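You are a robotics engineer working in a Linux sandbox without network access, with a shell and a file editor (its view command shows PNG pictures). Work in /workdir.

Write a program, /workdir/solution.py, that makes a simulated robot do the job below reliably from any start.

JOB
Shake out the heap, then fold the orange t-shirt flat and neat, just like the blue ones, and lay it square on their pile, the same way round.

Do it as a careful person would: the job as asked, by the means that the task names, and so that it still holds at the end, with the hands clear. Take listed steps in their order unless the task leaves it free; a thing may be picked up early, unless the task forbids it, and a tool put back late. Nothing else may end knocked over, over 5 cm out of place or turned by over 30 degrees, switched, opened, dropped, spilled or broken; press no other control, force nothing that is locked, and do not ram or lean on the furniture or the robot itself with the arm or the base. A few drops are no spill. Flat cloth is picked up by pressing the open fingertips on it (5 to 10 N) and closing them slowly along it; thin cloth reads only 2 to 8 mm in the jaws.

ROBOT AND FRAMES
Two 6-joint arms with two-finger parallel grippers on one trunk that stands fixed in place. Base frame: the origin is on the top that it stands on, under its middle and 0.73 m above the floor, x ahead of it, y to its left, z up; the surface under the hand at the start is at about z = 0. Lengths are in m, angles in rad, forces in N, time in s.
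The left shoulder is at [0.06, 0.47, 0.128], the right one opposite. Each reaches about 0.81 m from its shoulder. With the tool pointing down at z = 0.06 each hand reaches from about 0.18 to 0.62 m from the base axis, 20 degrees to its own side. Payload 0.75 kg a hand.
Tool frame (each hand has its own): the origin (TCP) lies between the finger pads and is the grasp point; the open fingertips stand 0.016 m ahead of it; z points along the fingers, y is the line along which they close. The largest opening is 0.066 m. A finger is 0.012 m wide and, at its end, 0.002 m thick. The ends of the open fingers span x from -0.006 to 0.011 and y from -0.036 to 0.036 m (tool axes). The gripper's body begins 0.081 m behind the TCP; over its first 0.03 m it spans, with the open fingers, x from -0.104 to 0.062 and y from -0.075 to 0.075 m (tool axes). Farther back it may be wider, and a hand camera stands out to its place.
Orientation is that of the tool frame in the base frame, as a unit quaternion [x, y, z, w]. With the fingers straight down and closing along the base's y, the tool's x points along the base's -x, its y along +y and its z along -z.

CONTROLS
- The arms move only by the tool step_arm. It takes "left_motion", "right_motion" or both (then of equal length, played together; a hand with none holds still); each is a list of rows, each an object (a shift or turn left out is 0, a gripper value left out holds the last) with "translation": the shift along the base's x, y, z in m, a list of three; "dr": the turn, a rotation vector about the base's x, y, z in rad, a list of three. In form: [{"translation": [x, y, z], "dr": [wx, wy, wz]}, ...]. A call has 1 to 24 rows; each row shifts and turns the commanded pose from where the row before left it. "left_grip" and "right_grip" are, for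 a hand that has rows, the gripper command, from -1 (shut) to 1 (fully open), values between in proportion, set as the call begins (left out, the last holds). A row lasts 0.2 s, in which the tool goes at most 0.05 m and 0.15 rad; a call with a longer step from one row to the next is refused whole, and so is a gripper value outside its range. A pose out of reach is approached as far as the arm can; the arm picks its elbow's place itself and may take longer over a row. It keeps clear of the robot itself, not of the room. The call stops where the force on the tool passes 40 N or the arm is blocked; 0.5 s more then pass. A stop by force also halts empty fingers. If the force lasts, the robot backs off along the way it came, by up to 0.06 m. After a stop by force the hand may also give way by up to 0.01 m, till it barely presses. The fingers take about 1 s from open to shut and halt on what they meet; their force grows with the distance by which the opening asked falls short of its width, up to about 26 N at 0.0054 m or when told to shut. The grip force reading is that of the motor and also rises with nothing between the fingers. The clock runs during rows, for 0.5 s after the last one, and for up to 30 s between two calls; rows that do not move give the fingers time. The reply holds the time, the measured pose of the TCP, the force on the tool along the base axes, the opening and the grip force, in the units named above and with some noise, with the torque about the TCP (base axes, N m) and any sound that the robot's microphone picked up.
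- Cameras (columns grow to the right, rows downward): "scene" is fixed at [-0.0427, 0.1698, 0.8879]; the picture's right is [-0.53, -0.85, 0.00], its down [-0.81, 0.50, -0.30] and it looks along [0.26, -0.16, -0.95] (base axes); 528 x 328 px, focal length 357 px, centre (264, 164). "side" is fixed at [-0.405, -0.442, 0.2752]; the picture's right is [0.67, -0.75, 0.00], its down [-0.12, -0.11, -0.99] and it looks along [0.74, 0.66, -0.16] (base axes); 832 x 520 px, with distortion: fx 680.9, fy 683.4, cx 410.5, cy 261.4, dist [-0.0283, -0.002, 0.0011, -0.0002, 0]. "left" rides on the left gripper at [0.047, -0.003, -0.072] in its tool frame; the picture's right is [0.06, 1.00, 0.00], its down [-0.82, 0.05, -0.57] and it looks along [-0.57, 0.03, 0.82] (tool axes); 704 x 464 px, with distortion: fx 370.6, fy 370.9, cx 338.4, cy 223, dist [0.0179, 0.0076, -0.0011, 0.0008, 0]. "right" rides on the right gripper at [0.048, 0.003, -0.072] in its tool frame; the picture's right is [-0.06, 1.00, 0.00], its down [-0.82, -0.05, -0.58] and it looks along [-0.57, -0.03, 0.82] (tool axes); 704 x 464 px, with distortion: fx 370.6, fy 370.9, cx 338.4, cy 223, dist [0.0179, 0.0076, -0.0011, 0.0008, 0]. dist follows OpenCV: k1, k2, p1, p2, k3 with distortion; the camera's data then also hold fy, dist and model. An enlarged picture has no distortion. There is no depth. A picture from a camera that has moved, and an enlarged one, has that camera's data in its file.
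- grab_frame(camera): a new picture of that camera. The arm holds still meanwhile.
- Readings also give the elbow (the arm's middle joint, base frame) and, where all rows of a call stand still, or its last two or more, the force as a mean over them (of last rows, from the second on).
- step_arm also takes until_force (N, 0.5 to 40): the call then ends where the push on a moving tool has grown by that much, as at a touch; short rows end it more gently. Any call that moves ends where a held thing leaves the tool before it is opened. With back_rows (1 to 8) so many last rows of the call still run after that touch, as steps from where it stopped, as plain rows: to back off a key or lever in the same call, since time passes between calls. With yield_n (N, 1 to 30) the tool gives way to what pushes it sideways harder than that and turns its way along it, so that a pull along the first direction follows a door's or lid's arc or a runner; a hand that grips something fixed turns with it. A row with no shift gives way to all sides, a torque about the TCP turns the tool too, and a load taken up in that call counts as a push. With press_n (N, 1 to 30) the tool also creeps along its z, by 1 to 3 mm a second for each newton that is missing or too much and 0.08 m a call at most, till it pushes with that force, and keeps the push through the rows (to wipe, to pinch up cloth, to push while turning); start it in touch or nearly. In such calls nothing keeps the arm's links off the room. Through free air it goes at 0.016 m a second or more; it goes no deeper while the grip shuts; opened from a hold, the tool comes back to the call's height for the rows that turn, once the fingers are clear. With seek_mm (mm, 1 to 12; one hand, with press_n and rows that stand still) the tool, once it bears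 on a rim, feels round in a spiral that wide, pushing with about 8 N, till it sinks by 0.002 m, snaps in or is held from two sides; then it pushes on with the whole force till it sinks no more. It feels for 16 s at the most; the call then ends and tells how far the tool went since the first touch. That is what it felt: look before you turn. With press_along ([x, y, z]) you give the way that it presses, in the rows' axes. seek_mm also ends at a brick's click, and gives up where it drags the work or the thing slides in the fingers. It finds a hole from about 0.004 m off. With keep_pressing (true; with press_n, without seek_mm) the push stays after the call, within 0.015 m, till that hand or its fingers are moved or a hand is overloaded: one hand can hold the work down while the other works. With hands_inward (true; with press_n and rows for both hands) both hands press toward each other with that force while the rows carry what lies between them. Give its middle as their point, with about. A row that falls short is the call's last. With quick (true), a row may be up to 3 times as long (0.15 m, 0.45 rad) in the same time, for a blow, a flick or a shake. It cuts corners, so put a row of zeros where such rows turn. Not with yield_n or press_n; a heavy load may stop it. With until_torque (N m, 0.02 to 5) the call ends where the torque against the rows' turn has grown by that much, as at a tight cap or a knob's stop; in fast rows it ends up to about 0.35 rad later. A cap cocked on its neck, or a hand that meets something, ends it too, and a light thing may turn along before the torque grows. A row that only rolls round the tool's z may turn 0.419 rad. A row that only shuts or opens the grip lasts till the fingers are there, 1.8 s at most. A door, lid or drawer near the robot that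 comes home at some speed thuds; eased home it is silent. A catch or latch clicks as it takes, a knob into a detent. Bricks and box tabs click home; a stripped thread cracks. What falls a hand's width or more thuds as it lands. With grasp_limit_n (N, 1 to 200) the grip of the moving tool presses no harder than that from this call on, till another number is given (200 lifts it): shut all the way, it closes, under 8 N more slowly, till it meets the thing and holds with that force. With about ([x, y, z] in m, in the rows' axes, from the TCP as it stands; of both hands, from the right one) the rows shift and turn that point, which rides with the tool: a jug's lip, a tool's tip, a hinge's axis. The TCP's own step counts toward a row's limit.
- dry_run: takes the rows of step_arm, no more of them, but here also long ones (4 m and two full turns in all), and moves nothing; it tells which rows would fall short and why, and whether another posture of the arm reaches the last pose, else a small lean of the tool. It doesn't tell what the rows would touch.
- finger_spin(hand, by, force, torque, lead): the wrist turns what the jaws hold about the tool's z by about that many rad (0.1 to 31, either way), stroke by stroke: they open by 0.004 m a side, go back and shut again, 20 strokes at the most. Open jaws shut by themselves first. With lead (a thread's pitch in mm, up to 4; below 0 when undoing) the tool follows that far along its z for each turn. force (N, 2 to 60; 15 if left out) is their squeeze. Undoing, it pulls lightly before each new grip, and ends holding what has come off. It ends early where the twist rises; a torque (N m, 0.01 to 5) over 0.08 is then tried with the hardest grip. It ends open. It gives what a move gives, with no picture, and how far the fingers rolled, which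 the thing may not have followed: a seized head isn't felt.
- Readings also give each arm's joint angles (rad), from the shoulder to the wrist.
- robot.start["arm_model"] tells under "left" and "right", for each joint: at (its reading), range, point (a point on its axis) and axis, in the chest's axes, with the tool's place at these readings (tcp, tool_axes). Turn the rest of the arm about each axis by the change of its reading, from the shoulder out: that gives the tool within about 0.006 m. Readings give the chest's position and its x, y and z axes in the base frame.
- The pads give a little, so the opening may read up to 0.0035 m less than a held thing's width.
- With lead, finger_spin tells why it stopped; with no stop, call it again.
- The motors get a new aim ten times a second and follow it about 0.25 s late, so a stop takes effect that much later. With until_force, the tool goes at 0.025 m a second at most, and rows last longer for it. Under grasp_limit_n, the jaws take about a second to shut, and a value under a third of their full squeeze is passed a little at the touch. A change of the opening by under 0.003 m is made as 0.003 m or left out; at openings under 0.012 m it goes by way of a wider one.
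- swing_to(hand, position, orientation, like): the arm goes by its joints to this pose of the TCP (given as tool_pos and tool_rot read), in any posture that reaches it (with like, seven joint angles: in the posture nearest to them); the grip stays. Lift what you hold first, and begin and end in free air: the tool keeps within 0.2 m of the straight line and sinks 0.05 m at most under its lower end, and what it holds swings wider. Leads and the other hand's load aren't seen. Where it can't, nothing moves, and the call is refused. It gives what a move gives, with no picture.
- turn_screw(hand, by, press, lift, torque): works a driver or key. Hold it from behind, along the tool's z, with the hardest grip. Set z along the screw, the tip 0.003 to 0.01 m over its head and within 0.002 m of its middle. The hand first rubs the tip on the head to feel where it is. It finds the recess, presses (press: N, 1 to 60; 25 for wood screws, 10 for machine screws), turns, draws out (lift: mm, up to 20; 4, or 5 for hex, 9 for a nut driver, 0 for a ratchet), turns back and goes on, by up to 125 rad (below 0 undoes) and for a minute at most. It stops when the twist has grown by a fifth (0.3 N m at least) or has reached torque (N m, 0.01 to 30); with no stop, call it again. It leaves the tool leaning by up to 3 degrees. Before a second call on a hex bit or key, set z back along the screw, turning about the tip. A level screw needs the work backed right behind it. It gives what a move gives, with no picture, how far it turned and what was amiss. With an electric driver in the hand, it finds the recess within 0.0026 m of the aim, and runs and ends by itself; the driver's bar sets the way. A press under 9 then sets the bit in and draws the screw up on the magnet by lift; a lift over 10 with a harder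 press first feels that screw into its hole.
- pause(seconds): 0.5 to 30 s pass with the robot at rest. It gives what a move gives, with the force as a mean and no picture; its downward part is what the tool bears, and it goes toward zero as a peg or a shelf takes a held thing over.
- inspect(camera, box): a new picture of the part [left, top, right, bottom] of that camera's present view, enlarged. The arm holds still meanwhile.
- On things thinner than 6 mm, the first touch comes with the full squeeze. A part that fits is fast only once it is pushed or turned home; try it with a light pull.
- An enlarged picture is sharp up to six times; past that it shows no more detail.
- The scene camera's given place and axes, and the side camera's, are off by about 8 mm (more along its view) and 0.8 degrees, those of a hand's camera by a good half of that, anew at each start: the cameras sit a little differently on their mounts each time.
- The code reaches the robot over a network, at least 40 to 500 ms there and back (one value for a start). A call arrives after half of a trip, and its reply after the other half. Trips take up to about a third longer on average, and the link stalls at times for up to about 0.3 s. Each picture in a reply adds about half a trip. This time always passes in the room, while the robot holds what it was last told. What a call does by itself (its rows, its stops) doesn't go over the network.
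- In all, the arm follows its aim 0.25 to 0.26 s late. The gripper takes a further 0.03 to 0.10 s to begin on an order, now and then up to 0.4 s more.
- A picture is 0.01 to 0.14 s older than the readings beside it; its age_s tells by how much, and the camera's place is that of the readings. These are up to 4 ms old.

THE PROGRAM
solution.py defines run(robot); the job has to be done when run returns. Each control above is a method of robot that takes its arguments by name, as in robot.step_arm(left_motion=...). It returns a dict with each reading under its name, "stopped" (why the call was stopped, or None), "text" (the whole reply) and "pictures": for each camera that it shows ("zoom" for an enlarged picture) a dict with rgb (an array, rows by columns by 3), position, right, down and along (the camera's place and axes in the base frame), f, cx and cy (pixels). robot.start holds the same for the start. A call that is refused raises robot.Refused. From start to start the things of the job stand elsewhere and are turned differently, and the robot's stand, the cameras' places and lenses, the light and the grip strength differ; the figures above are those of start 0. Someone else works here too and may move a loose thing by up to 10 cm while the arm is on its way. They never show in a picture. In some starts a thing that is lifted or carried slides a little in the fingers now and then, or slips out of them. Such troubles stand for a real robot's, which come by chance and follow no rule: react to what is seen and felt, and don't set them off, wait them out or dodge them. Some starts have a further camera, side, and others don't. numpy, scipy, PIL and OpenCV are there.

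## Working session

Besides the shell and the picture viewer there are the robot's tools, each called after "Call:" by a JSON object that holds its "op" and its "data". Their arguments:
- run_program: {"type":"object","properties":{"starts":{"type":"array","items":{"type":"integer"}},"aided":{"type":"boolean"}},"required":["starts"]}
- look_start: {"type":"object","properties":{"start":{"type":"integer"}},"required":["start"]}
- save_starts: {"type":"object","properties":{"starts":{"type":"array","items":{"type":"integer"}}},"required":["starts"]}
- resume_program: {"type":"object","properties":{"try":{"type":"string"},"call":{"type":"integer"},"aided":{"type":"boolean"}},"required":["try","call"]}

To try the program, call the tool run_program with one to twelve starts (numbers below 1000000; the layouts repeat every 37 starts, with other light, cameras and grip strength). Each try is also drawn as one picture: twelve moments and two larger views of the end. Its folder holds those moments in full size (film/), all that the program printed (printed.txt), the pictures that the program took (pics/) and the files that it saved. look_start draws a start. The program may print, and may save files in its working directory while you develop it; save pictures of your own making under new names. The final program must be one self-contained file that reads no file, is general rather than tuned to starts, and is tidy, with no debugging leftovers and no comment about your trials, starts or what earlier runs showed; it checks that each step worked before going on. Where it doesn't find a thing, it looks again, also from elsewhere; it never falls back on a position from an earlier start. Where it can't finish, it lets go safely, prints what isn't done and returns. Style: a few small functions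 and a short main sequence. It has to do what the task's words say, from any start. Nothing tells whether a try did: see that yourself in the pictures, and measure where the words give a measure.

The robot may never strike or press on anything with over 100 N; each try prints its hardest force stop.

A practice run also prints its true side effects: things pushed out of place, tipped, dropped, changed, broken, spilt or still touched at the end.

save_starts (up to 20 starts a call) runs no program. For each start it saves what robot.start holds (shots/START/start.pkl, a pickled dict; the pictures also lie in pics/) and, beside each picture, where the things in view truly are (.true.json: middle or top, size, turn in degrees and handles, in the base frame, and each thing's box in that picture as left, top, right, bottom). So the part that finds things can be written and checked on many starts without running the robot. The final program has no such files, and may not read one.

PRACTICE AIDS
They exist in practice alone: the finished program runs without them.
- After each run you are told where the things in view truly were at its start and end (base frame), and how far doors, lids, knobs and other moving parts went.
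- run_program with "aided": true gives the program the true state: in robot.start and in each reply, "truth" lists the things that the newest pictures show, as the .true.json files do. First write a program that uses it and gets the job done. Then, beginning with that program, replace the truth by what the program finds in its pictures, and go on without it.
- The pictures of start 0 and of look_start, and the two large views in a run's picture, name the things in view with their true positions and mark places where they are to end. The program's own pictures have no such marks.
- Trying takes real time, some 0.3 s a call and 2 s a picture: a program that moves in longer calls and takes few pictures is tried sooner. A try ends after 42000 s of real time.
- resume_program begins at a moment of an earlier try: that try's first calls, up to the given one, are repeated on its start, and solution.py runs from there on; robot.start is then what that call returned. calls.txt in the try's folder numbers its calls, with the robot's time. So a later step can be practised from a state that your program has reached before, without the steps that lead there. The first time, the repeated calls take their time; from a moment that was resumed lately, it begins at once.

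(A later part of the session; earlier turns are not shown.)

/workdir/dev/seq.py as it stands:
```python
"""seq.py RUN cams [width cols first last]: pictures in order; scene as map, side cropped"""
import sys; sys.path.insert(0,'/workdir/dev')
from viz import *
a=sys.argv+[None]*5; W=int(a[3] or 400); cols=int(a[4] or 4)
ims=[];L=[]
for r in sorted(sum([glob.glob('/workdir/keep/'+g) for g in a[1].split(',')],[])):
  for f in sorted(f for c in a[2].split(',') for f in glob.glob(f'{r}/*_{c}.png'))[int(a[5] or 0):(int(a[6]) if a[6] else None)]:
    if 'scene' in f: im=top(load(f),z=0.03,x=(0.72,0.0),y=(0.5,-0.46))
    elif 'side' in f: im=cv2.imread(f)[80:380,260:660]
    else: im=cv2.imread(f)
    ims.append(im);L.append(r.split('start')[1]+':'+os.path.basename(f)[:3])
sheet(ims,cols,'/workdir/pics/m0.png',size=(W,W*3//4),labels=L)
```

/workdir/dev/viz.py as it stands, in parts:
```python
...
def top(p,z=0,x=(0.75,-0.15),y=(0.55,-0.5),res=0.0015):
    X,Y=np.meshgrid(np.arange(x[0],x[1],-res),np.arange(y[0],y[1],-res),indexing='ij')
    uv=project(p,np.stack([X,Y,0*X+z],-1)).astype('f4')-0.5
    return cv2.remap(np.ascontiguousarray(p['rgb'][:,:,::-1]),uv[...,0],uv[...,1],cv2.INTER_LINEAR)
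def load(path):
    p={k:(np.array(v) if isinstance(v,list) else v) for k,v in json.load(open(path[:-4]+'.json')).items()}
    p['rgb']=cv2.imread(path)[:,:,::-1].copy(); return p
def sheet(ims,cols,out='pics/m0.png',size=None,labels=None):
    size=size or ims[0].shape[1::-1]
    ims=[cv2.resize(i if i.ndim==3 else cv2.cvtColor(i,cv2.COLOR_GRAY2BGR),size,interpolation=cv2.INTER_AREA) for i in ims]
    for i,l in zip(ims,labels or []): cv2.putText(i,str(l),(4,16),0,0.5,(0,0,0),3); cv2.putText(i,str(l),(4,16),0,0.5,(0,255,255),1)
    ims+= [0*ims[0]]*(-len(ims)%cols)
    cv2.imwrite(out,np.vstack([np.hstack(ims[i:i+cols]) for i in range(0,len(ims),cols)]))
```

View /workdir/pics/m0.png

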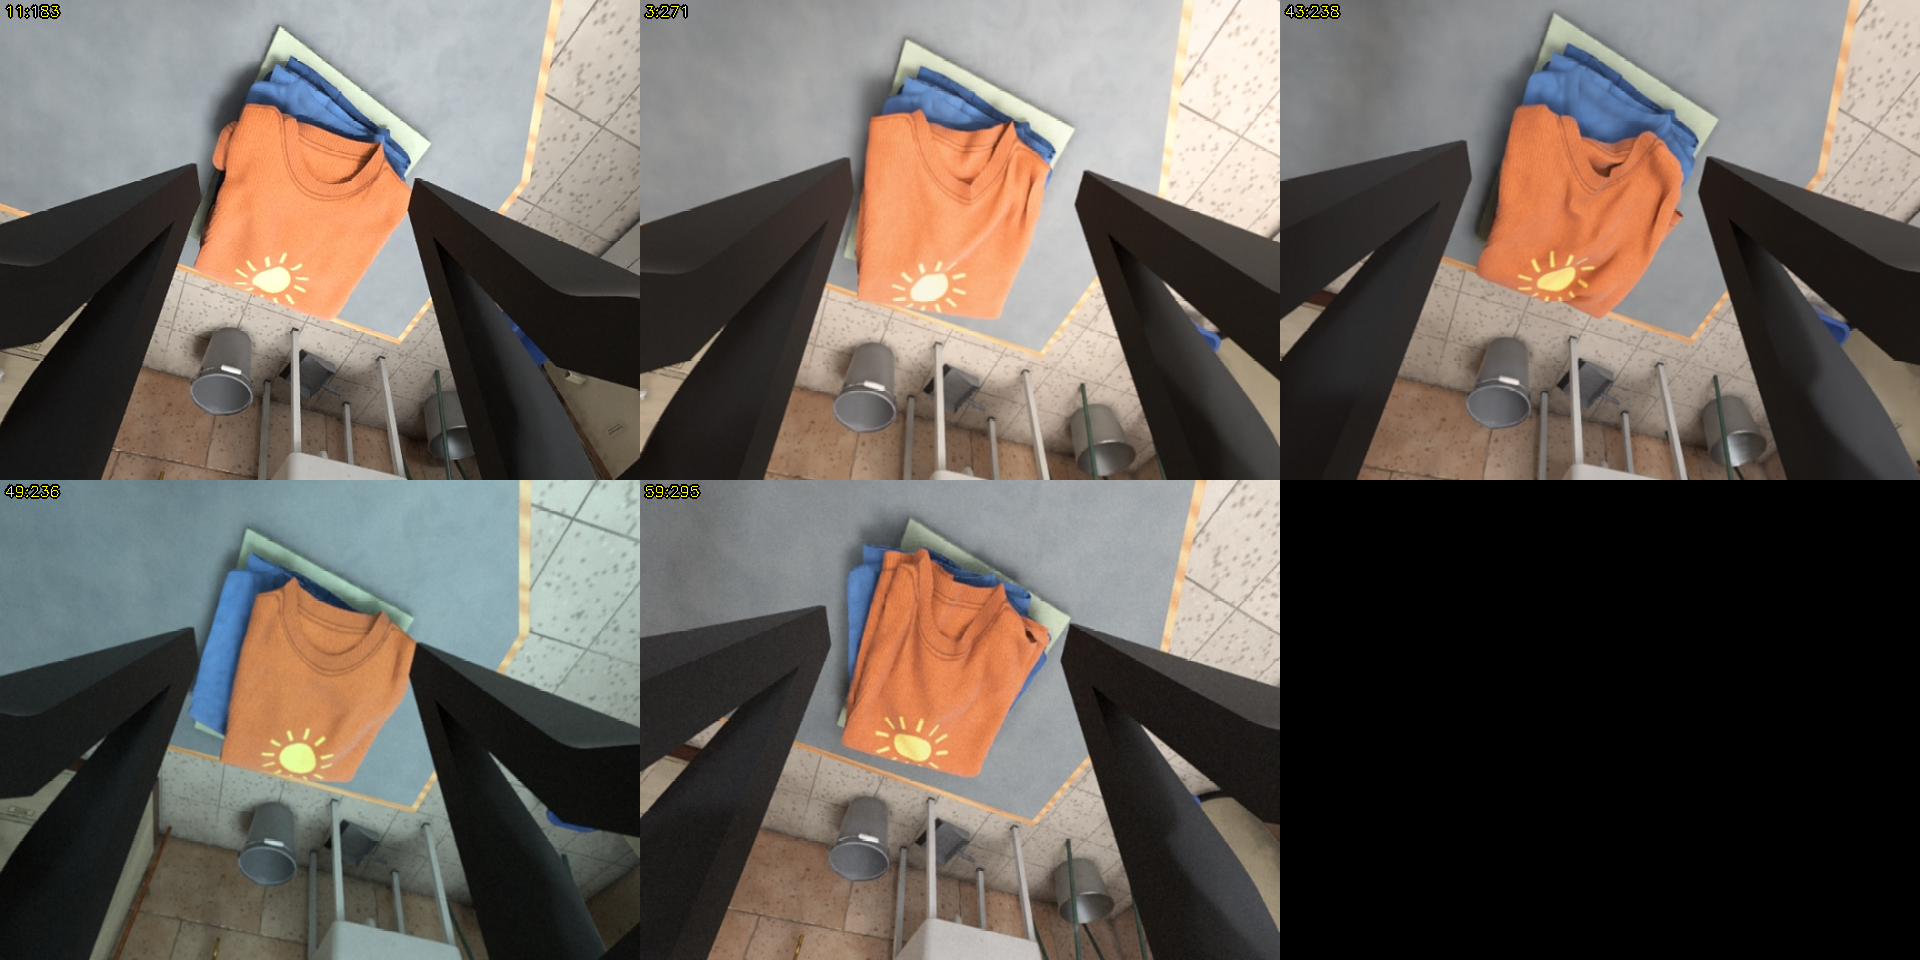

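```bash
cd /workdir; for s in 49 59; do echo == $s; awk '/^collar/{p=1} p' runs/043_start$s/log.txt | grep -v TRUTH | cut -c1-250; done; python3 -c "
import json; P=json.load(open('dev/piles.json')); print(P['12'],P['22'])"
```

```text
== 49
collar [0.5 0.6 0.8 1.9]
155 step_arm left=6 quick=True w=3159 t=288.9 L[0.5731, 0.1875, 0.1643] F[-14.2, 8.3, -3.3] q=0.3 n=0 g=0.0659
156 grab_frame camera=left w=3160
sight left [0.648 0.167] [-0.002 -0.004] 0.054
157 step_arm left=3 quick=True w=3161 t=290.6 L[0.5935, 0.1766, 0.1236] F[-2.8, 2.5, 1.1] q=0.3 n=0 g=0.0659
158 grab_frame camera=left w=3162
sight left [0.648 0.167] [-0.002 -0.01 ] 0.064
159 step_arm left=8 quick=True w=3165 t=293.1 L[0.5004, 0.2964, 0.1213] F[9.2, -4.6, 3.2] q=1.3 n=0 g=0.0659
160 grab_frame camera=left w=3165
sight left [0.536 0.343] [ 0.008 -0.022] 0.016
161 step_arm left=6 quick=True w=3168 t=295.4 L[0.3012, 0.3978, 0.1992] F[8.4, -3.3, 2.8] q=-0.0 n=0 g=0.0659
pile [0.503 0.201] 33.3 seen [0.505 0.209] 0.592
162 grab_frame camera=scene w=3168
163 step_arm right=7 right_grip=1.0 quick=True w=3170 t=297.6 R[0.19, -0.0515, 0.0956] F[0.4, 1.5, 3.7] q=1.2 n=0 g=0.0659
164 step_arm right=1 w=3172 t=298.5 R[0.1898, -0.0514, 0.0578] F[0.8, 1.8, 4.6] q=1.2 n=0 g=0.0659
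165 step_arm right=7 press_n=6 w=3206 t=300.5 R[0.1897, -0.0496, 0.0213] F[-0.3, -3.0, 10.5] q=1.2 n=0 g=0.0659
166 step_arm right=14 press_n=6 w=3286 t=303.9 R[0.2103, -0.1081, 0.0233] F[2.0, 11.4, 11.1] q=-0.8 n=0 g=0.0656
167 step_arm right=12 right_grip=1.0 quick=True w=3316 t=306.9 R[0.3007, -0.3884, 0.1901] F[1.9, 0.1, -6.3] q=-0.0 n=0 g=0.0659
168 grab_frame camera=scene w=3316
169 step_arm right=6 right_grip=1.0 quick=True w=3318 t=309.0 R[0.2094, -0.109, 0.1018] F[1.5, 0.3, 4.1] q=0.3 n=0 g=0.0659
170 step_arm right=1 w=3319 t=309.8 R[0.2099, -0.1076, 0.0635] F[0.4, 1.0, 4.3] q=0.3 n=0 g=0.0659
171 step_arm right=7 press_n=6 w=3352 t=311.8 R[0.2101, -0.1067, 0.0235] F[0.3, 0.5, 11.3] q=0.3 n=0 g=0.0659
172 step_arm right=2 press_n=6 w=3374 t=312.8 R[0.2115, -0.1088, 0.0236] F[-5.2, -5.6, 7.4] q=0.0 n=0 g=0.0659
173 step_arm right=9 right_grip=1.0 quick=True w=3403 t=315.5 R[0.3009, -0.3891, 0.1892] F[2.7, 1.3, -6.4] q=-0.0 n=0 g=0.0659
174 grab_frame camera=scene w=3404
175 grab_frame camera=scene w=3404
packet [ 0.197 -0.143] 1.719 [0.212 0.264] fill 0.9
176 step_arm left=16 right=16 left_grip=0.36 right_grip=0.36 quick=True w=3408 t=319.7 L[0.2734, 0.0522, 0.0853] F[4.0, -1.6, 3.7] q=2.7 n=0 g=0.0451 R[0.282, -0.2749, 0.085] F[1.9, 1.5, 5.0] q=-0.8 n=0 g=0.0451
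177 step_arm left=1 right=1 w=3408 t=320.6 L[0.249, 0.0198, 0.0617] F[-5.9, 7.9, 1.9] q=2.7 n=0 g=0.0451 R[0.2784, -0.2331, 0.066] F[-3.2, -0.9, 4.3] q=-0.9 n=0 g=0.0451
178 step_arm left=7 right=7 press_n=6 w=3410 t=322.6 L[0.2517, 0.0142, 0.0273] F[-0.3, 2.8, 9.1] q=2.5 n=0 g=0.0443 R[0.28, -0.231, 0.0192] F[1.3, -0.6, 6.0] q=-1.2 n=0 g=0.0451
179 step_arm left=16 right=16 press_n=3 w=3448 t=326.4 L[0.2592, -0.0321, 0.0265] F[-6.0, 11.8, 5.9] q=2.7 n=0 g=0.0448 R[0.2701, -0.1809, 0.018] F[-5.2, -5.6, 3.2] q=-0.8 n=0 g=0.0451
180 step_arm left=5 right=5 left_grip=-1.0 right_grip=-1.0 w=3503 t=328.9 L[0.2569, -0.0329, 0.0239] F[-6.0, 8.3, 2.9] q=2.7 n=33 g=0.0073 R[0.2699, -0.1803, 0.0169] F[-4.3, -1.8, 3.3] q=-0.8 n=34 g=0.0089
181 step_arm left=2 right=2 w=3526 t=329.9 L[0.2546, -0.0252, 0.034] F[6.8, -11.6, -5.6] q=2.7 n=33 g=0.0073 R[0.2693, -0.1896, 0.0333] F[0.5, 3.4, -8.1] q=-0.7 n=33 g=0.0086
182 step_arm left=20 press_n=5 w=3618 t=334.5 L[0.2528, -0.0153, 0.0373] F[6.4, -14.7, -5.4] q=2.7 n=33 g=0.0073
183 grab_frame camera=scene w=3621
finger left [ 0.077 -0.066] [ 0.09  -0.047] 0.125 drop 0.191 0.186
finger right [-0.086 -0.064] [-0.073 -0.043] 0.121 drop 0.185 0.186
span 0.152 0.188 -0.04
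184 grab_frame camera=side w=3628
185 grab_frame camera=scene w=3635
186 step_arm left=13 right=13 w=3738 t=338.5 L[0.2577, -0.0252, 0.3023] F[-6.3, 8.8, -8.5] q=2.4 n=33 g=0.0073 R[0.2425, -0.1865, 0.288] F[3.1, 2.1, -4.6] q=-1.3 n=32 g=0.0084
187 grab_frame camera=side w=3743
188 grab_frame camera=scene w=3747
189 step_arm left=12 right=12 w=3810 t=342.0 L[0.632, 0.1127, 0.2791] F[-22.4, 4.3, -6.5] q=1.2 n=33 g=0.007 R[0.512, 0.024, 0.2823] F[-8.1, -13.0, -6.4] q=-0.1 n=31 g=0.0081
190 step_arm left=2 right=2 w=3829 t=343.0 L[0.6396, 0.1215, 0.2869] F[-27.2, 1.8, -6.8] q=1.2 n=33 g=0.0073 R[0.5153, 0.0266, 0.2869] F[-7.8, -13.0, -7.1] q=-0.1 n=30 g=0.0081
191 step_arm left=2 right=2 w=3847 t=344.0 L[0.6397, 0.126, 0.2866] F[-21.9, -2.3, -5.7] q=1.2 n=33 g=0.0073 R[0.5153, 0.027, 0.2826] F[10.8, 9.7, 6.0] q=-0.1 n=30 g=0.0081
192 step_arm left=2 right=2 w=3864 t=345.1 L[0.6401, 0.1278, 0.2839] F[-30.2, -0.9, -8.5] q=1.2 n=33 g=0.0073 R[0.5152, 0.0268, 0.2763] F[16.4, 16.8, 8.1] q=-0.1 n=31 g=0.0081
193 step_arm left=2 right=2 w=3881 t=346.1 L[0.6409, 0.1274, 0.2861] F[-32.0, -0.5, -10.5] q=1.2 n=33 g=0.0073 R[0.5146, 0.0261, 0.277] F[6.4, 5.2, -2.1] q=-0.1 n=30 g=0.0081
194 step_arm left=13 right=13 w=3942 t=349.3 L[0.536, 0.3124, 0.0803] F[12.8, -4.9, -1.5] q=-0.5 n=34 g=0.0065 R[0.4085, 0.1876, 0.087] F[-5.4, -15.2, 3.2] q=-1.2 n=31 g=0.0081
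195 step_arm left=2 right=2 w=3964 t=350.4 L[0.5367, 0.3109, 0.0805] F[-7.2, -2.3, -3.7] q=-0.4 n=33 g=0.0065 R[0.4063, 0.1922, 0.0879] F[-4.2, -15.6, 1.9] q=-1.2 n=30 g=0.0081
196 step_arm left=2 right=2 w=3985 t=351.4 L[0.5394, 0.3051, 0.0858] F[-5.7, -1.6, -5.0] q=-0.4 n=34 g=0.0062 R[0.405, 0.1929, 0.088] F[-2.0, -11.6, 2.0] q=-1.2 n=31 g=0.0081
197 grab_frame camera=side w=3988
198 grab_frame camera=scene w=3992
199 step_arm right=2 w=4012 t=352.8 R[0.4045, 0.1924, 0.0905] F[-4.2, -15.7, -1.9] q=-1.2 n=30 g=0.0081
200 step_arm right=2 w=4032 t=353.8 R[0.4047, 0.1931, 0.0971] F[-2.5, -8.5, -1.3] q=-1.2 n=30 g=0.0078
201 step_arm right=6 right_grip=0.21 w=4067 t=355.6 R[0.3712, 0.1517, 0.0905] F[9.2, 17.5, -2.2] q=-1.1 n=0 g=0.04
   BLUE [[0.491, 0.165, 0.043], 30.0]
202 step_arm right=15 right_grip=0.21 quick=True w=4144 t=359.3 R[0.2895, -0.4162, 0.2004] F[10.0, 1.6, 1.6] q=-0.0 n=0 g=0.04
203 step_arm left=2 w=4170 t=360.4 L[0.5432, 0.3067, 0.0973] F[-2.2, -1.2, -5.7] q=-0.4 n=33 g=0.0062
204 step_arm left=6 left_grip=0.21 w=4202 t=362.2 L[0.5617, 0.3567, 0.13] F[-19.0, -3.0, -1.0] q=-0.4 n=0 g=0.0402
205 step_arm left=9 left_grip=0.21 quick=True w=4213 t=364.7 L[0.3014, 0.4311, 0.2003] F[7.3, 0.1, 5.2] q=-0.1 n=0 g=0.0402
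206 step_arm left=3 left_grip=1.0 quick=True w=4214 t=365.9 L[0.3585, 0.3122, 0.3386] F[-8.2, 5.3, -9.0] q=-0.0 n=0 g=0.0659
207 grab_frame camera=left w=4215
208 step_arm left=3 quick=True w=4216 t=367.4 L[0.299, 0.4239, 0.203] F[7.2, -2.8, 4.1] q=-0.0 n=0 g=0.0659
result [ 0.026 -0.01 ] 0.209 [0.191 0.232] fill 0.84 blue 0.0078 True
209 grab_frame camera=side w=4217
210 grab_frame camera=scene w=4218
== 59
collar [0.5 0.6 0.7 2. ]
228 step_arm left=6 quick=True w=4738 t=406.0 L[0.587, 0.2408, 0.168] F[-14.9, 7.3, -5.2] q=0.3 n=0 g=0.0658
229 grab_frame camera=left w=4739
sight left [0.666 0.23 ] [0.011 0.   ] 0.006
230 step_arm left=3 quick=True w=4740 t=407.5 L[0.6219, 0.2379, 0.1245] F[1.6, -0.7, 4.5] q=0.3 n=0 g=0.0658
231 grab_frame camera=left w=4740
sight left [0.666 0.23 ] [0.014 0.   ] 0.007
232 step_arm left=8 quick=True w=4742 t=410.0 L[0.5203, 0.3509, 0.1201] F[7.3, -2.5, 2.8] q=1.3 n=0 g=0.0658
233 grab_frame camera=left w=4743
sight left [0.531 0.389] [ 0.02  -0.012] 0.019
234 step_arm left=6 quick=True w=4745 t=412.1 L[0.3118, 0.4076, 0.1972] F[7.2, -2.1, 1.3] q=0.0 n=0 g=0.0658
pile [0.532 0.25 ] 42.6 seen [0.519 0.252] 0.727
235 grab_frame camera=scene w=4745
236 step_arm left=7 left_grip=1.0 quick=True w=4747 t=414.3 L[0.1974, 0.054, 0.0978] F[1.1, -1.6, 3.9] q=0.9 n=0 g=0.0658
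237 step_arm left=1 w=4748 t=415.1 L[0.1977, 0.0528, 0.0599] F[0.8, -1.6, 4.1] q=0.9 n=0 g=0.0658
238 step_arm left=7 press_n=6 w=4771 t=417.1 L[0.1982, 0.0509, 0.0267] F[-1.8, 3.1, 9.6] q=1.0 n=0 g=0.0658
239 step_arm left=10 press_n=6 w=4809 t=419.7 L[0.2352, -0.058, 0.0274] F[-6.5, 15.2, 9.4] q=-0.4 n=0 g=0.0658
240 step_arm left=11 left_grip=1.0 quick=True w=4831 t=422.6 L[0.2966, 0.4077, 0.1924] F[7.3, -1.5, 1.4] q=-0.0 n=0 g=0.0658
241 grab_frame camera=scene w=4831
242 grab_frame camera=scene w=4832
packet [ 0.226 -0.052] -1.322 [0.197 0.248] fill 0.9
243 step_arm left=17 right=17 left_grip=0.36 right_grip=0.36 quick=True w=4835 t=426.9 L[0.2902, 0.116, 0.0813] F[2.3, 0.7, 3.5] q=2.5 n=0 g=0.0448 R[0.3342, -0.2075, 0.0856] F[2.6, -0.3, 4.2] q=-0.7 n=0 g=0.0445
244 step_arm left=1 right=1 w=4835 t=427.8 L[0.2702, 0.0792, 0.0592] F[-5.6, 5.7, 2.5] q=2.5 n=0 g=0.0448 R[0.3249, -0.1699, 0.0635] F[-7.4, -4.5, 3.3] q=-0.8 n=0 g=0.0445
245 step_arm left=7 right=7 press_n=6 w=4837 t=429.8 L[0.2733, 0.0742, 0.0358] F[0.5, 1.3, 6.1] q=2.4 n=0 g=0.0434 R[0.3288, -0.1667, 0.0216] F[-7.1, -9.3, 18.8] q=-0.9 n=0 g=0.0445
246 step_arm left=15 right=15 press_n=3 w=4859 t=433.4 L[0.2862, 0.0279, 0.0361] F[-6.0, 10.5, 7.0] q=2.6 n=0 g=0.0445 R[0.3146, -0.1178, 0.0219] F[-6.0, -6.5, 5.4] q=-0.8 n=0 g=0.0445
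247 step_arm left=5 right=5 left_grip=-1.0 right_grip=-1.0 w=4884 t=435.8 L[0.2841, 0.0262, 0.0336] F[-4.0, 5.1, 3.7] q=2.6 n=21 g=0.0067 R[0.3148, -0.1175, 0.0209] F[-6.2, -6.4, 5.0] q=-0.8 n=32 g=0.007
248 step_arm left=2 right=2 w=4894 t=436.8 L[0.2817, 0.033, 0.0452] F[6.0, -8.8, -5.3] q=2.6 n=21 g=0.0067 R[0.3156, -0.1245, 0.0339] F[6.5, 7.5, -6.3] q=-0.8 n=32 g=0.007
249 step_arm left=20 press_n=5 w=4950 t=441.4 L[0.2788, 0.0431, 0.0482] F[7.3, -12.8, -5.9] q=2.6 n=21 g=0.0067
250 grab_frame camera=scene w=4951
finger left [-0.087 -0.073] [-0.08  -0.065] 0.119 drop 0.192 0.192
finger right [ 0.069 -0.081] [ 0.065 -0.062] 0.114 drop 0.195 0.192
span 0.148 0.194 0.02
251 grab_frame camera=side w=4955
252 grab_frame camera=scene w=4957
253 step_arm left=13 right=13 w=5002 t=445.2 L[0.2994, 0.0344, 0.3027] F[-7.6, 4.3, -6.8] q=2.2 n=22 g=0.0062 R[0.2829, -0.1223, 0.2952] F[1.2, 3.9, -7.0] q=-1.3 n=32 g=0.007
254 grab_frame camera=side w=5004
255 grab_frame camera=scene w=5006
256 step_arm left=13 right=13 w=5048 t=448.8 L[0.673, 0.1969, 0.285] F[-11.5, 0.8, -1.4] q=1.2 n=20 g=0.0062 R[0.5665, 0.0845, 0.2805] F[-14.8, -15.3, -3.1] q=-0.5 n=31 g=0.007
257 step_arm left=2 right=2 w=5059 t=449.8 L[0.6754, 0.2032, 0.2881] F[-20.8, -0.3, -6.3] q=1.2 n=20 g=0.0062 R[0.5662, 0.0848, 0.288] F[-13.2, -14.0, -5.4] q=-0.5 n=31 g=0.007
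258 step_arm left=13 right=13 w=5098 t=453.0 L[0.5338, 0.3454, 0.0797] F[13.0, -1.3, -2.3] q=-0.5 n=20 g=0.0062 R[0.4217, 0.2263, 0.081] F[-12.0, -21.0, 2.3] q=-1.6 n=31 g=0.007
259 step_arm left=2 right=2 w=5114 t=454.1 L[0.5336, 0.3497, 0.0838] F[-3.1, -4.2, -5.9] q=-0.5 n=20 g=0.0062 R[0.4187, 0.2303, 0.0851] F[-9.7, -21.1, 1.8] q=-1.5 n=31 g=0.007
260 step_arm left=2 right=2 w=5127 t=455.2 L[0.5361, 0.3512, 0.0888] F[-4.7, -4.1, -4.8] q=-0.5 n=20 g=0.0062 R[0.4188, 0.2303, 0.0852] F[-1.6, -7.5, 1.9] q=-1.5 n=31 g=0.007
261 grab_frame camera=side w=5129
262 grab_frame camera=scene w=5131
263 step_arm right=2 w=5144 t=456.5 R[0.4185, 0.2307, 0.0962] F[-9.6, -19.9, 0.1] q=-1.5 n=31 g=0.007
264 step_arm right=6 right_grip=0.21 w=5163 t=458.3 R[0.3909, 0.1858, 0.0855] F[11.8, 22.7, -2.9] q=-1.5 n=0 g=0.0398
   BLUE [[0.523, 0.242, 0.043], 58.0]
265 step_arm right=15 right_grip=0.21 quick=True w=5199 t=461.9 R[0.2932, -0.4159, 0.1982] F[9.5, 2.1, 3.1] q=-0.0 n=0 g=0.0398
266 step_arm left=2 w=5210 t=462.9 L[0.5386, 0.3576, 0.0974] F[4.0, -0.3, -5.3] q=-0.4 n=19 g=0.0059
267 step_arm left=6 left_grip=0.21 w=5227 t=464.7 L[0.5501, 0.4094, 0.1267] F[-14.4, -4.0, -0.1] q=-0.4 n=0 g=0.04
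268 step_arm left=9 left_grip=0.21 quick=True w=5232 t=467.2 L[0.2946, 0.4154, 0.1993] F[5.7, -0.7, 2.9] q=0.0 n=0 g=0.04
269 step_arm left=3 left_grip=1.0 quick=True w=5233 t=468.4 L[0.3625, 0.325, 0.3372] F[-6.7, 3.7, -7.8] q=0.0 n=0 g=0.0661
270 grab_frame camera=left w=5234
271 step_arm left=3 quick=True w=5235 t=469.8 L[0.2933, 0.4111, 0.2015] F[7.2, -1.0, 3.2] q=0.0 n=0 g=0.0661
result [-0.008 -0.009] 0.099 [0.19  0.238] fill 0.9 blue 0.002 True
272 grab_frame camera=side w=5236
273 grab_frame camera=scene w=5236
[0.503, 0.169, 0.6457718232379019] [0.549, 0.246, 0.767944870877505]
```

```bash
cd /workdir; grep BLUE runs/043_start49/log.txt | head -3; ls keep/043_start49/*_left.png | tail -7; python3 dev/seq.py '043_start49' left 640 3 -6
```

```text
   BLUE [[0.503, 0.169, 0.043], 37.0]
   BLUE [[0.503, 0.169, 0.041], 37.0]
   BLUE [[0.48, 0.147, 0.097], 34.0]
keep/043_start49/167_left.png
keep/043_start49/179_left.png
keep/043_start49/181_left.png
keep/043_start49/183_left.png
keep/043_start49/185_left.png
keep/043_start49/188_left.png
keep/043_start49/236_left.png
```

View /workdir/pics/m0.png

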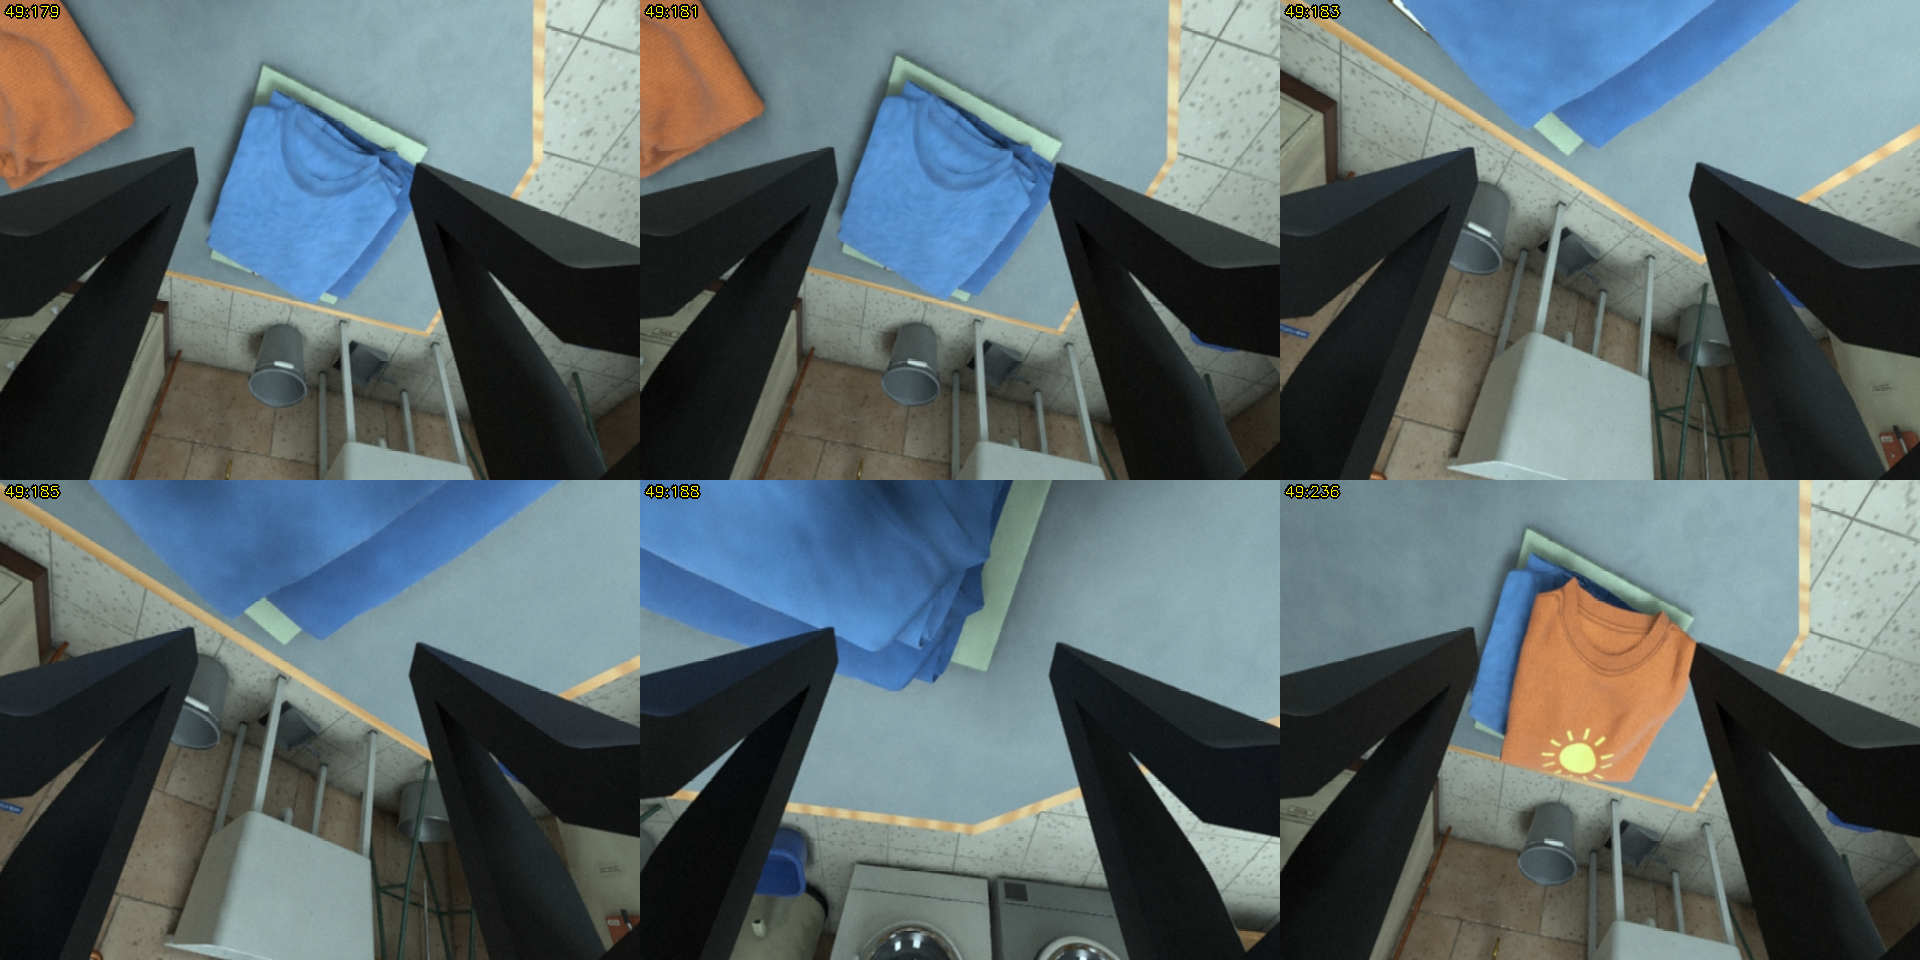

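```bash
cd /workdir; grep -v TRUTH runs/043_start49/log.txt | grep -n -B14 -A16 -m1 '0.097\], 34' | cut -c1-220; grep -c BLUE runs/04[0-3]*/log.txt | grep -v ':[01]$'
```

```text
90-turn left [-0.019  0.008 -0.056]
91-fit [0.205, -0.053, 4.742, 4.637, 0.13] 0.33 area 0.14 flaw 0.66
92-side left [0.    0.032 0.133] [[0.404, -0.168], [0.092, -0.3]]
93-side right [0.    0.032 0.172] [[0.398, -0.174], [0.082, -0.266]]
94-side left [0.01  0.019 0.13 ] [[0.364, 0.112], [0.108, 0.184]]
95-side right [0.01  0.019 0.13 ] [[0.364, 0.112], [0.108, 0.184]]
96-67 step_arm left=12 right=12 left_grip=0.09 right_grip=0.09 quick=True w=1613 t=135.4 L[0.3858, 0.1327, 0.0973] F[2.2, -1.8, 4.2] q=2.8 n=0 g=0.0356 R[0.1284, 0.1553, 0.0813] F[-1.2, -18.2, -1.3] q=-0.0 n=0 g=0.0351
97-68 grab_frame camera=left w=1613
98-sight left [0.364 0.112] [0.028 0.022] 0.01
99-69 grab_frame camera=right w=1614
100-sight right [0.108 0.184] [0.013 0.035] 0.05
101-70 step_arm left=2 right=2 w=1620 t=136.9 L[0.3895, 0.1318, 0.0635] F[-3.8, -0.4, 15.9] q=2.8 n=0 g=0.0351 R[0.1189, 0.2025, 0.0549] F[-1.2, -20.0, 0.3] q=-0.0 n=0 g=0.0351
102-   BLUE [[0.503, 0.169, 0.041], 37.0]
103-71 step_arm left=7 right=7 press_n=6 w=1655 t=138.9 L[0.3915, 0.1318, 0.0384] F[0.1, -2.8, 7.5] q=2.8 n=0 g=0.0354 R[0.1184, 0.2096, 0.0249] F[0.1, 3.3, 8.8] q=-0.0 n=0 g=0.0351
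104:   BLUE [[0.48, 0.147, 0.097], 34.0]
105-72 step_arm left=5 right=5 left_grip=-1.0 right_grip=-1.0 press_n=6 w=1752 t=145.5 L[0.3941, 0.1339, 0.0414] F[-1.4, 2.7, 9.1] q=2.8 n=33 g=0.0016 R[0.1188, 0.21, 0.0235] F[2.3, 16.4, 9.0] q=-0.0 n=24 g=0.0046
106-   BLUE [[0.474, 0.148, 0.095], 37.0]
107-APART 0.27
108-73 step_arm left=18 right=18 quick=True w=1827 t=149.7 L[0.3892, 0.2023, 0.524] F[-9.4, 3.2, -16.5] q=-0.8 n=33 g=0.0011 R[0.3991, -0.0702, 0.5422] F[-9.7, -8.7, -15.4] q=-0.8 n=33 g=0.0041
109-74 step_arm left=9 right=9 quick=True w=1857 t=152.2 L[0.4517, 0.2089, 0.5513] F[-7.0, 2.6, -8.6] q=-0.9 n=33 g=0.0011 R[0.4661, -0.062, 0.5646] F[-11.3, -8.8, -14.4] q=-0.9 n=33 g=0.0038
110-75 step_arm left=20 right=20 w=1928 t=156.8 L[0.0515, 0.1643, 0.0516] F[2.6, -3.7, 5.5] q=-0.4 n=33 g=0.0011 R[0.0376, -0.1143, 0.0504] F[0.7, 2.0, 4.7] q=-0.5 n=33 g=0.0035
111-   BLUE [[0.497, 0.167, 0.043], 34.0]
112-76 grab_frame camera=scene w=1931
113-laid [0.186, -0.037, 0.171, 3.184, 1.003] 1.24 s 0.15 flaw 2.48 astray 0.058 print False apart 0.291
114-77 step_arm left=1 right=1 w=1947 t=158.0 L[0.0503, 0.1587, 0.0334] F[1.0, -1.7, 3.9] q=-0.4 n=33 g=0.0011 R[0.0352, -0.1111, 0.0287] F[-0.5, -9.2, 2.1] q=-0.5 n=33 g=0.0035
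115-78 step_arm left=11 right=11 left_grip=0.06 right_grip=0.06 quick=True w=1980 t=161.2 L[0.3136, 0.4407, 0.1948] F[-8.0, 0.5, -4.1] q=-0.0 n=0 g=0.0351 R[0.2928, -0.3833, 0.1894] F[-2.3, -0.9, -3.6] q=-0.0 n=0 g=0.034
116-79 grab_frame camera=scene w=1981
117-fit [0.187, -0.037, 0.161, 3.14, 0.981] 1.75 area 0.142 flaw 3.5
118-side left [0.    0.098 0.208] [[0.31, 0.098], [0.452, -0.118]]
119-side right [0.    0.098 0.255] [[0.31, 0.098], [0.452, -0.118]]
120-80 grab_frame camera=scene w=1985
runs/042_start0/log.txt:3
runs/042_start10/log.txt:3
runs/042_start11/log.txt:3
runs/042_start13/log.txt:3
runs/042_start26/log.txt:6
runs/042_start4/log.txt:4
runs/042_start5/log.txt:4
runs/042_start9/log.txt:5
runs/043_start49/log.txt:7
runs/043_start59/log.txt:2
```

```bash
cd /workdir; cat dev/viz.py; cat > dev/sc.py <<'E'
"""sc.py 'RUN,RUN': scene maps round the pile: before lifting, landed, released"""
import sys,json; sys.path.insert(0,'/workdir/dev')
from viz import *
P=json.load(open('/workdir/dev/piles.json'))
ims=[];L=[]
for r in sys.argv[1].split(','):
    x,y,_=P[str(int(r.split('start')[1])%37)]
    si=sorted(glob.glob(f'/workdir/keep/{r}/*_scene.png'))
    for i in map(int,sys.argv[2].split(',')):
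        f=si[i]; ims.append(top(load(f),z=0.06,x=(x+0.22,x-0.22),y=(y+0.22,y-0.22))); L.append(r.split('start')[1]+':'+os.path.basename(f)[:3])
sheet(ims,6,'/workdir/pics/m0.png',size=(320,320),labels=L)
E
python3 dev/sc.py 043_start3,043_start11,043_start43,043_start49,043_start59,042_start0,042_start4,042_start9,042_start10,042_start26 -6,-2,-1
```

```text
import numpy as np, cv2, pickle, json, glob, os
np.set_printoptions(precision=4,suppress=True,linewidth=160)
def project(p,P):
    d=np.asarray(P,float)-p['position']; z=np.maximum(d@p['along'],1e-3); x=d@p['right']/z; y=d@p['down']/z
    if 'dist' in p:
        k1,k2,p1,p2,k3=p['dist']; r=np.minimum(x*x+y*y,4); k=1+r*(k1+r*(k2+r*k3))
        x,y=x*k+2*p1*x*y+p2*(r+2*x*x),y*k+p1*(r+2*y*y)+2*p2*x*y
    return np.stack([p['cx']+p['f']*x,p['cy']+p.get('fy',p['f'])*y],-1)
def top(p,z=0,x=(0.75,-0.15),y=(0.55,-0.5),res=0.0015):
    X,Y=np.meshgrid(np.arange(x[0],x[1],-res),np.arange(y[0],y[1],-res),indexing='ij')
    uv=project(p,np.stack([X,Y,0*X+z],-1)).astype('f4')-0.5
    return cv2.remap(np.ascontiguousarray(p['rgb'][:,:,::-1]),uv[...,0],uv[...,1],cv2.INTER_LINEAR)
def load(path):
    p={k:(np.array(v) if isinstance(v,list) else v) for k,v in json.load(open(path[:-4]+'.json')).items()}
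    p['rgb']=cv2.imread(path)[:,:,::-1].copy(); return p
def sheet(ims,cols,out='pics/m0.png',size=None,labels=None):
    size=size or ims[0].shape[1::-1]
    ims=[cv2.resize(i if i.ndim==3 else cv2.cvtColor(i,cv2.COLOR_GRAY2BGR),size,interpolation=cv2.INTER_AREA) for i in ims]
    for i,l in zip(ims,labels or []): cv2.putText(i,str(l),(4,16),0,0.5,(0,0,0),3); cv2.putText(i,str(l),(4,16),0,0.5,(0,255,255),1)
    ims+= [0*ims[0]]*(-len(ims)%cols)
    cv2.imwrite(out,np.vstack([np.hstack(ims[i:i+cols]) for i in range(0,len(ims),cols)]))
```

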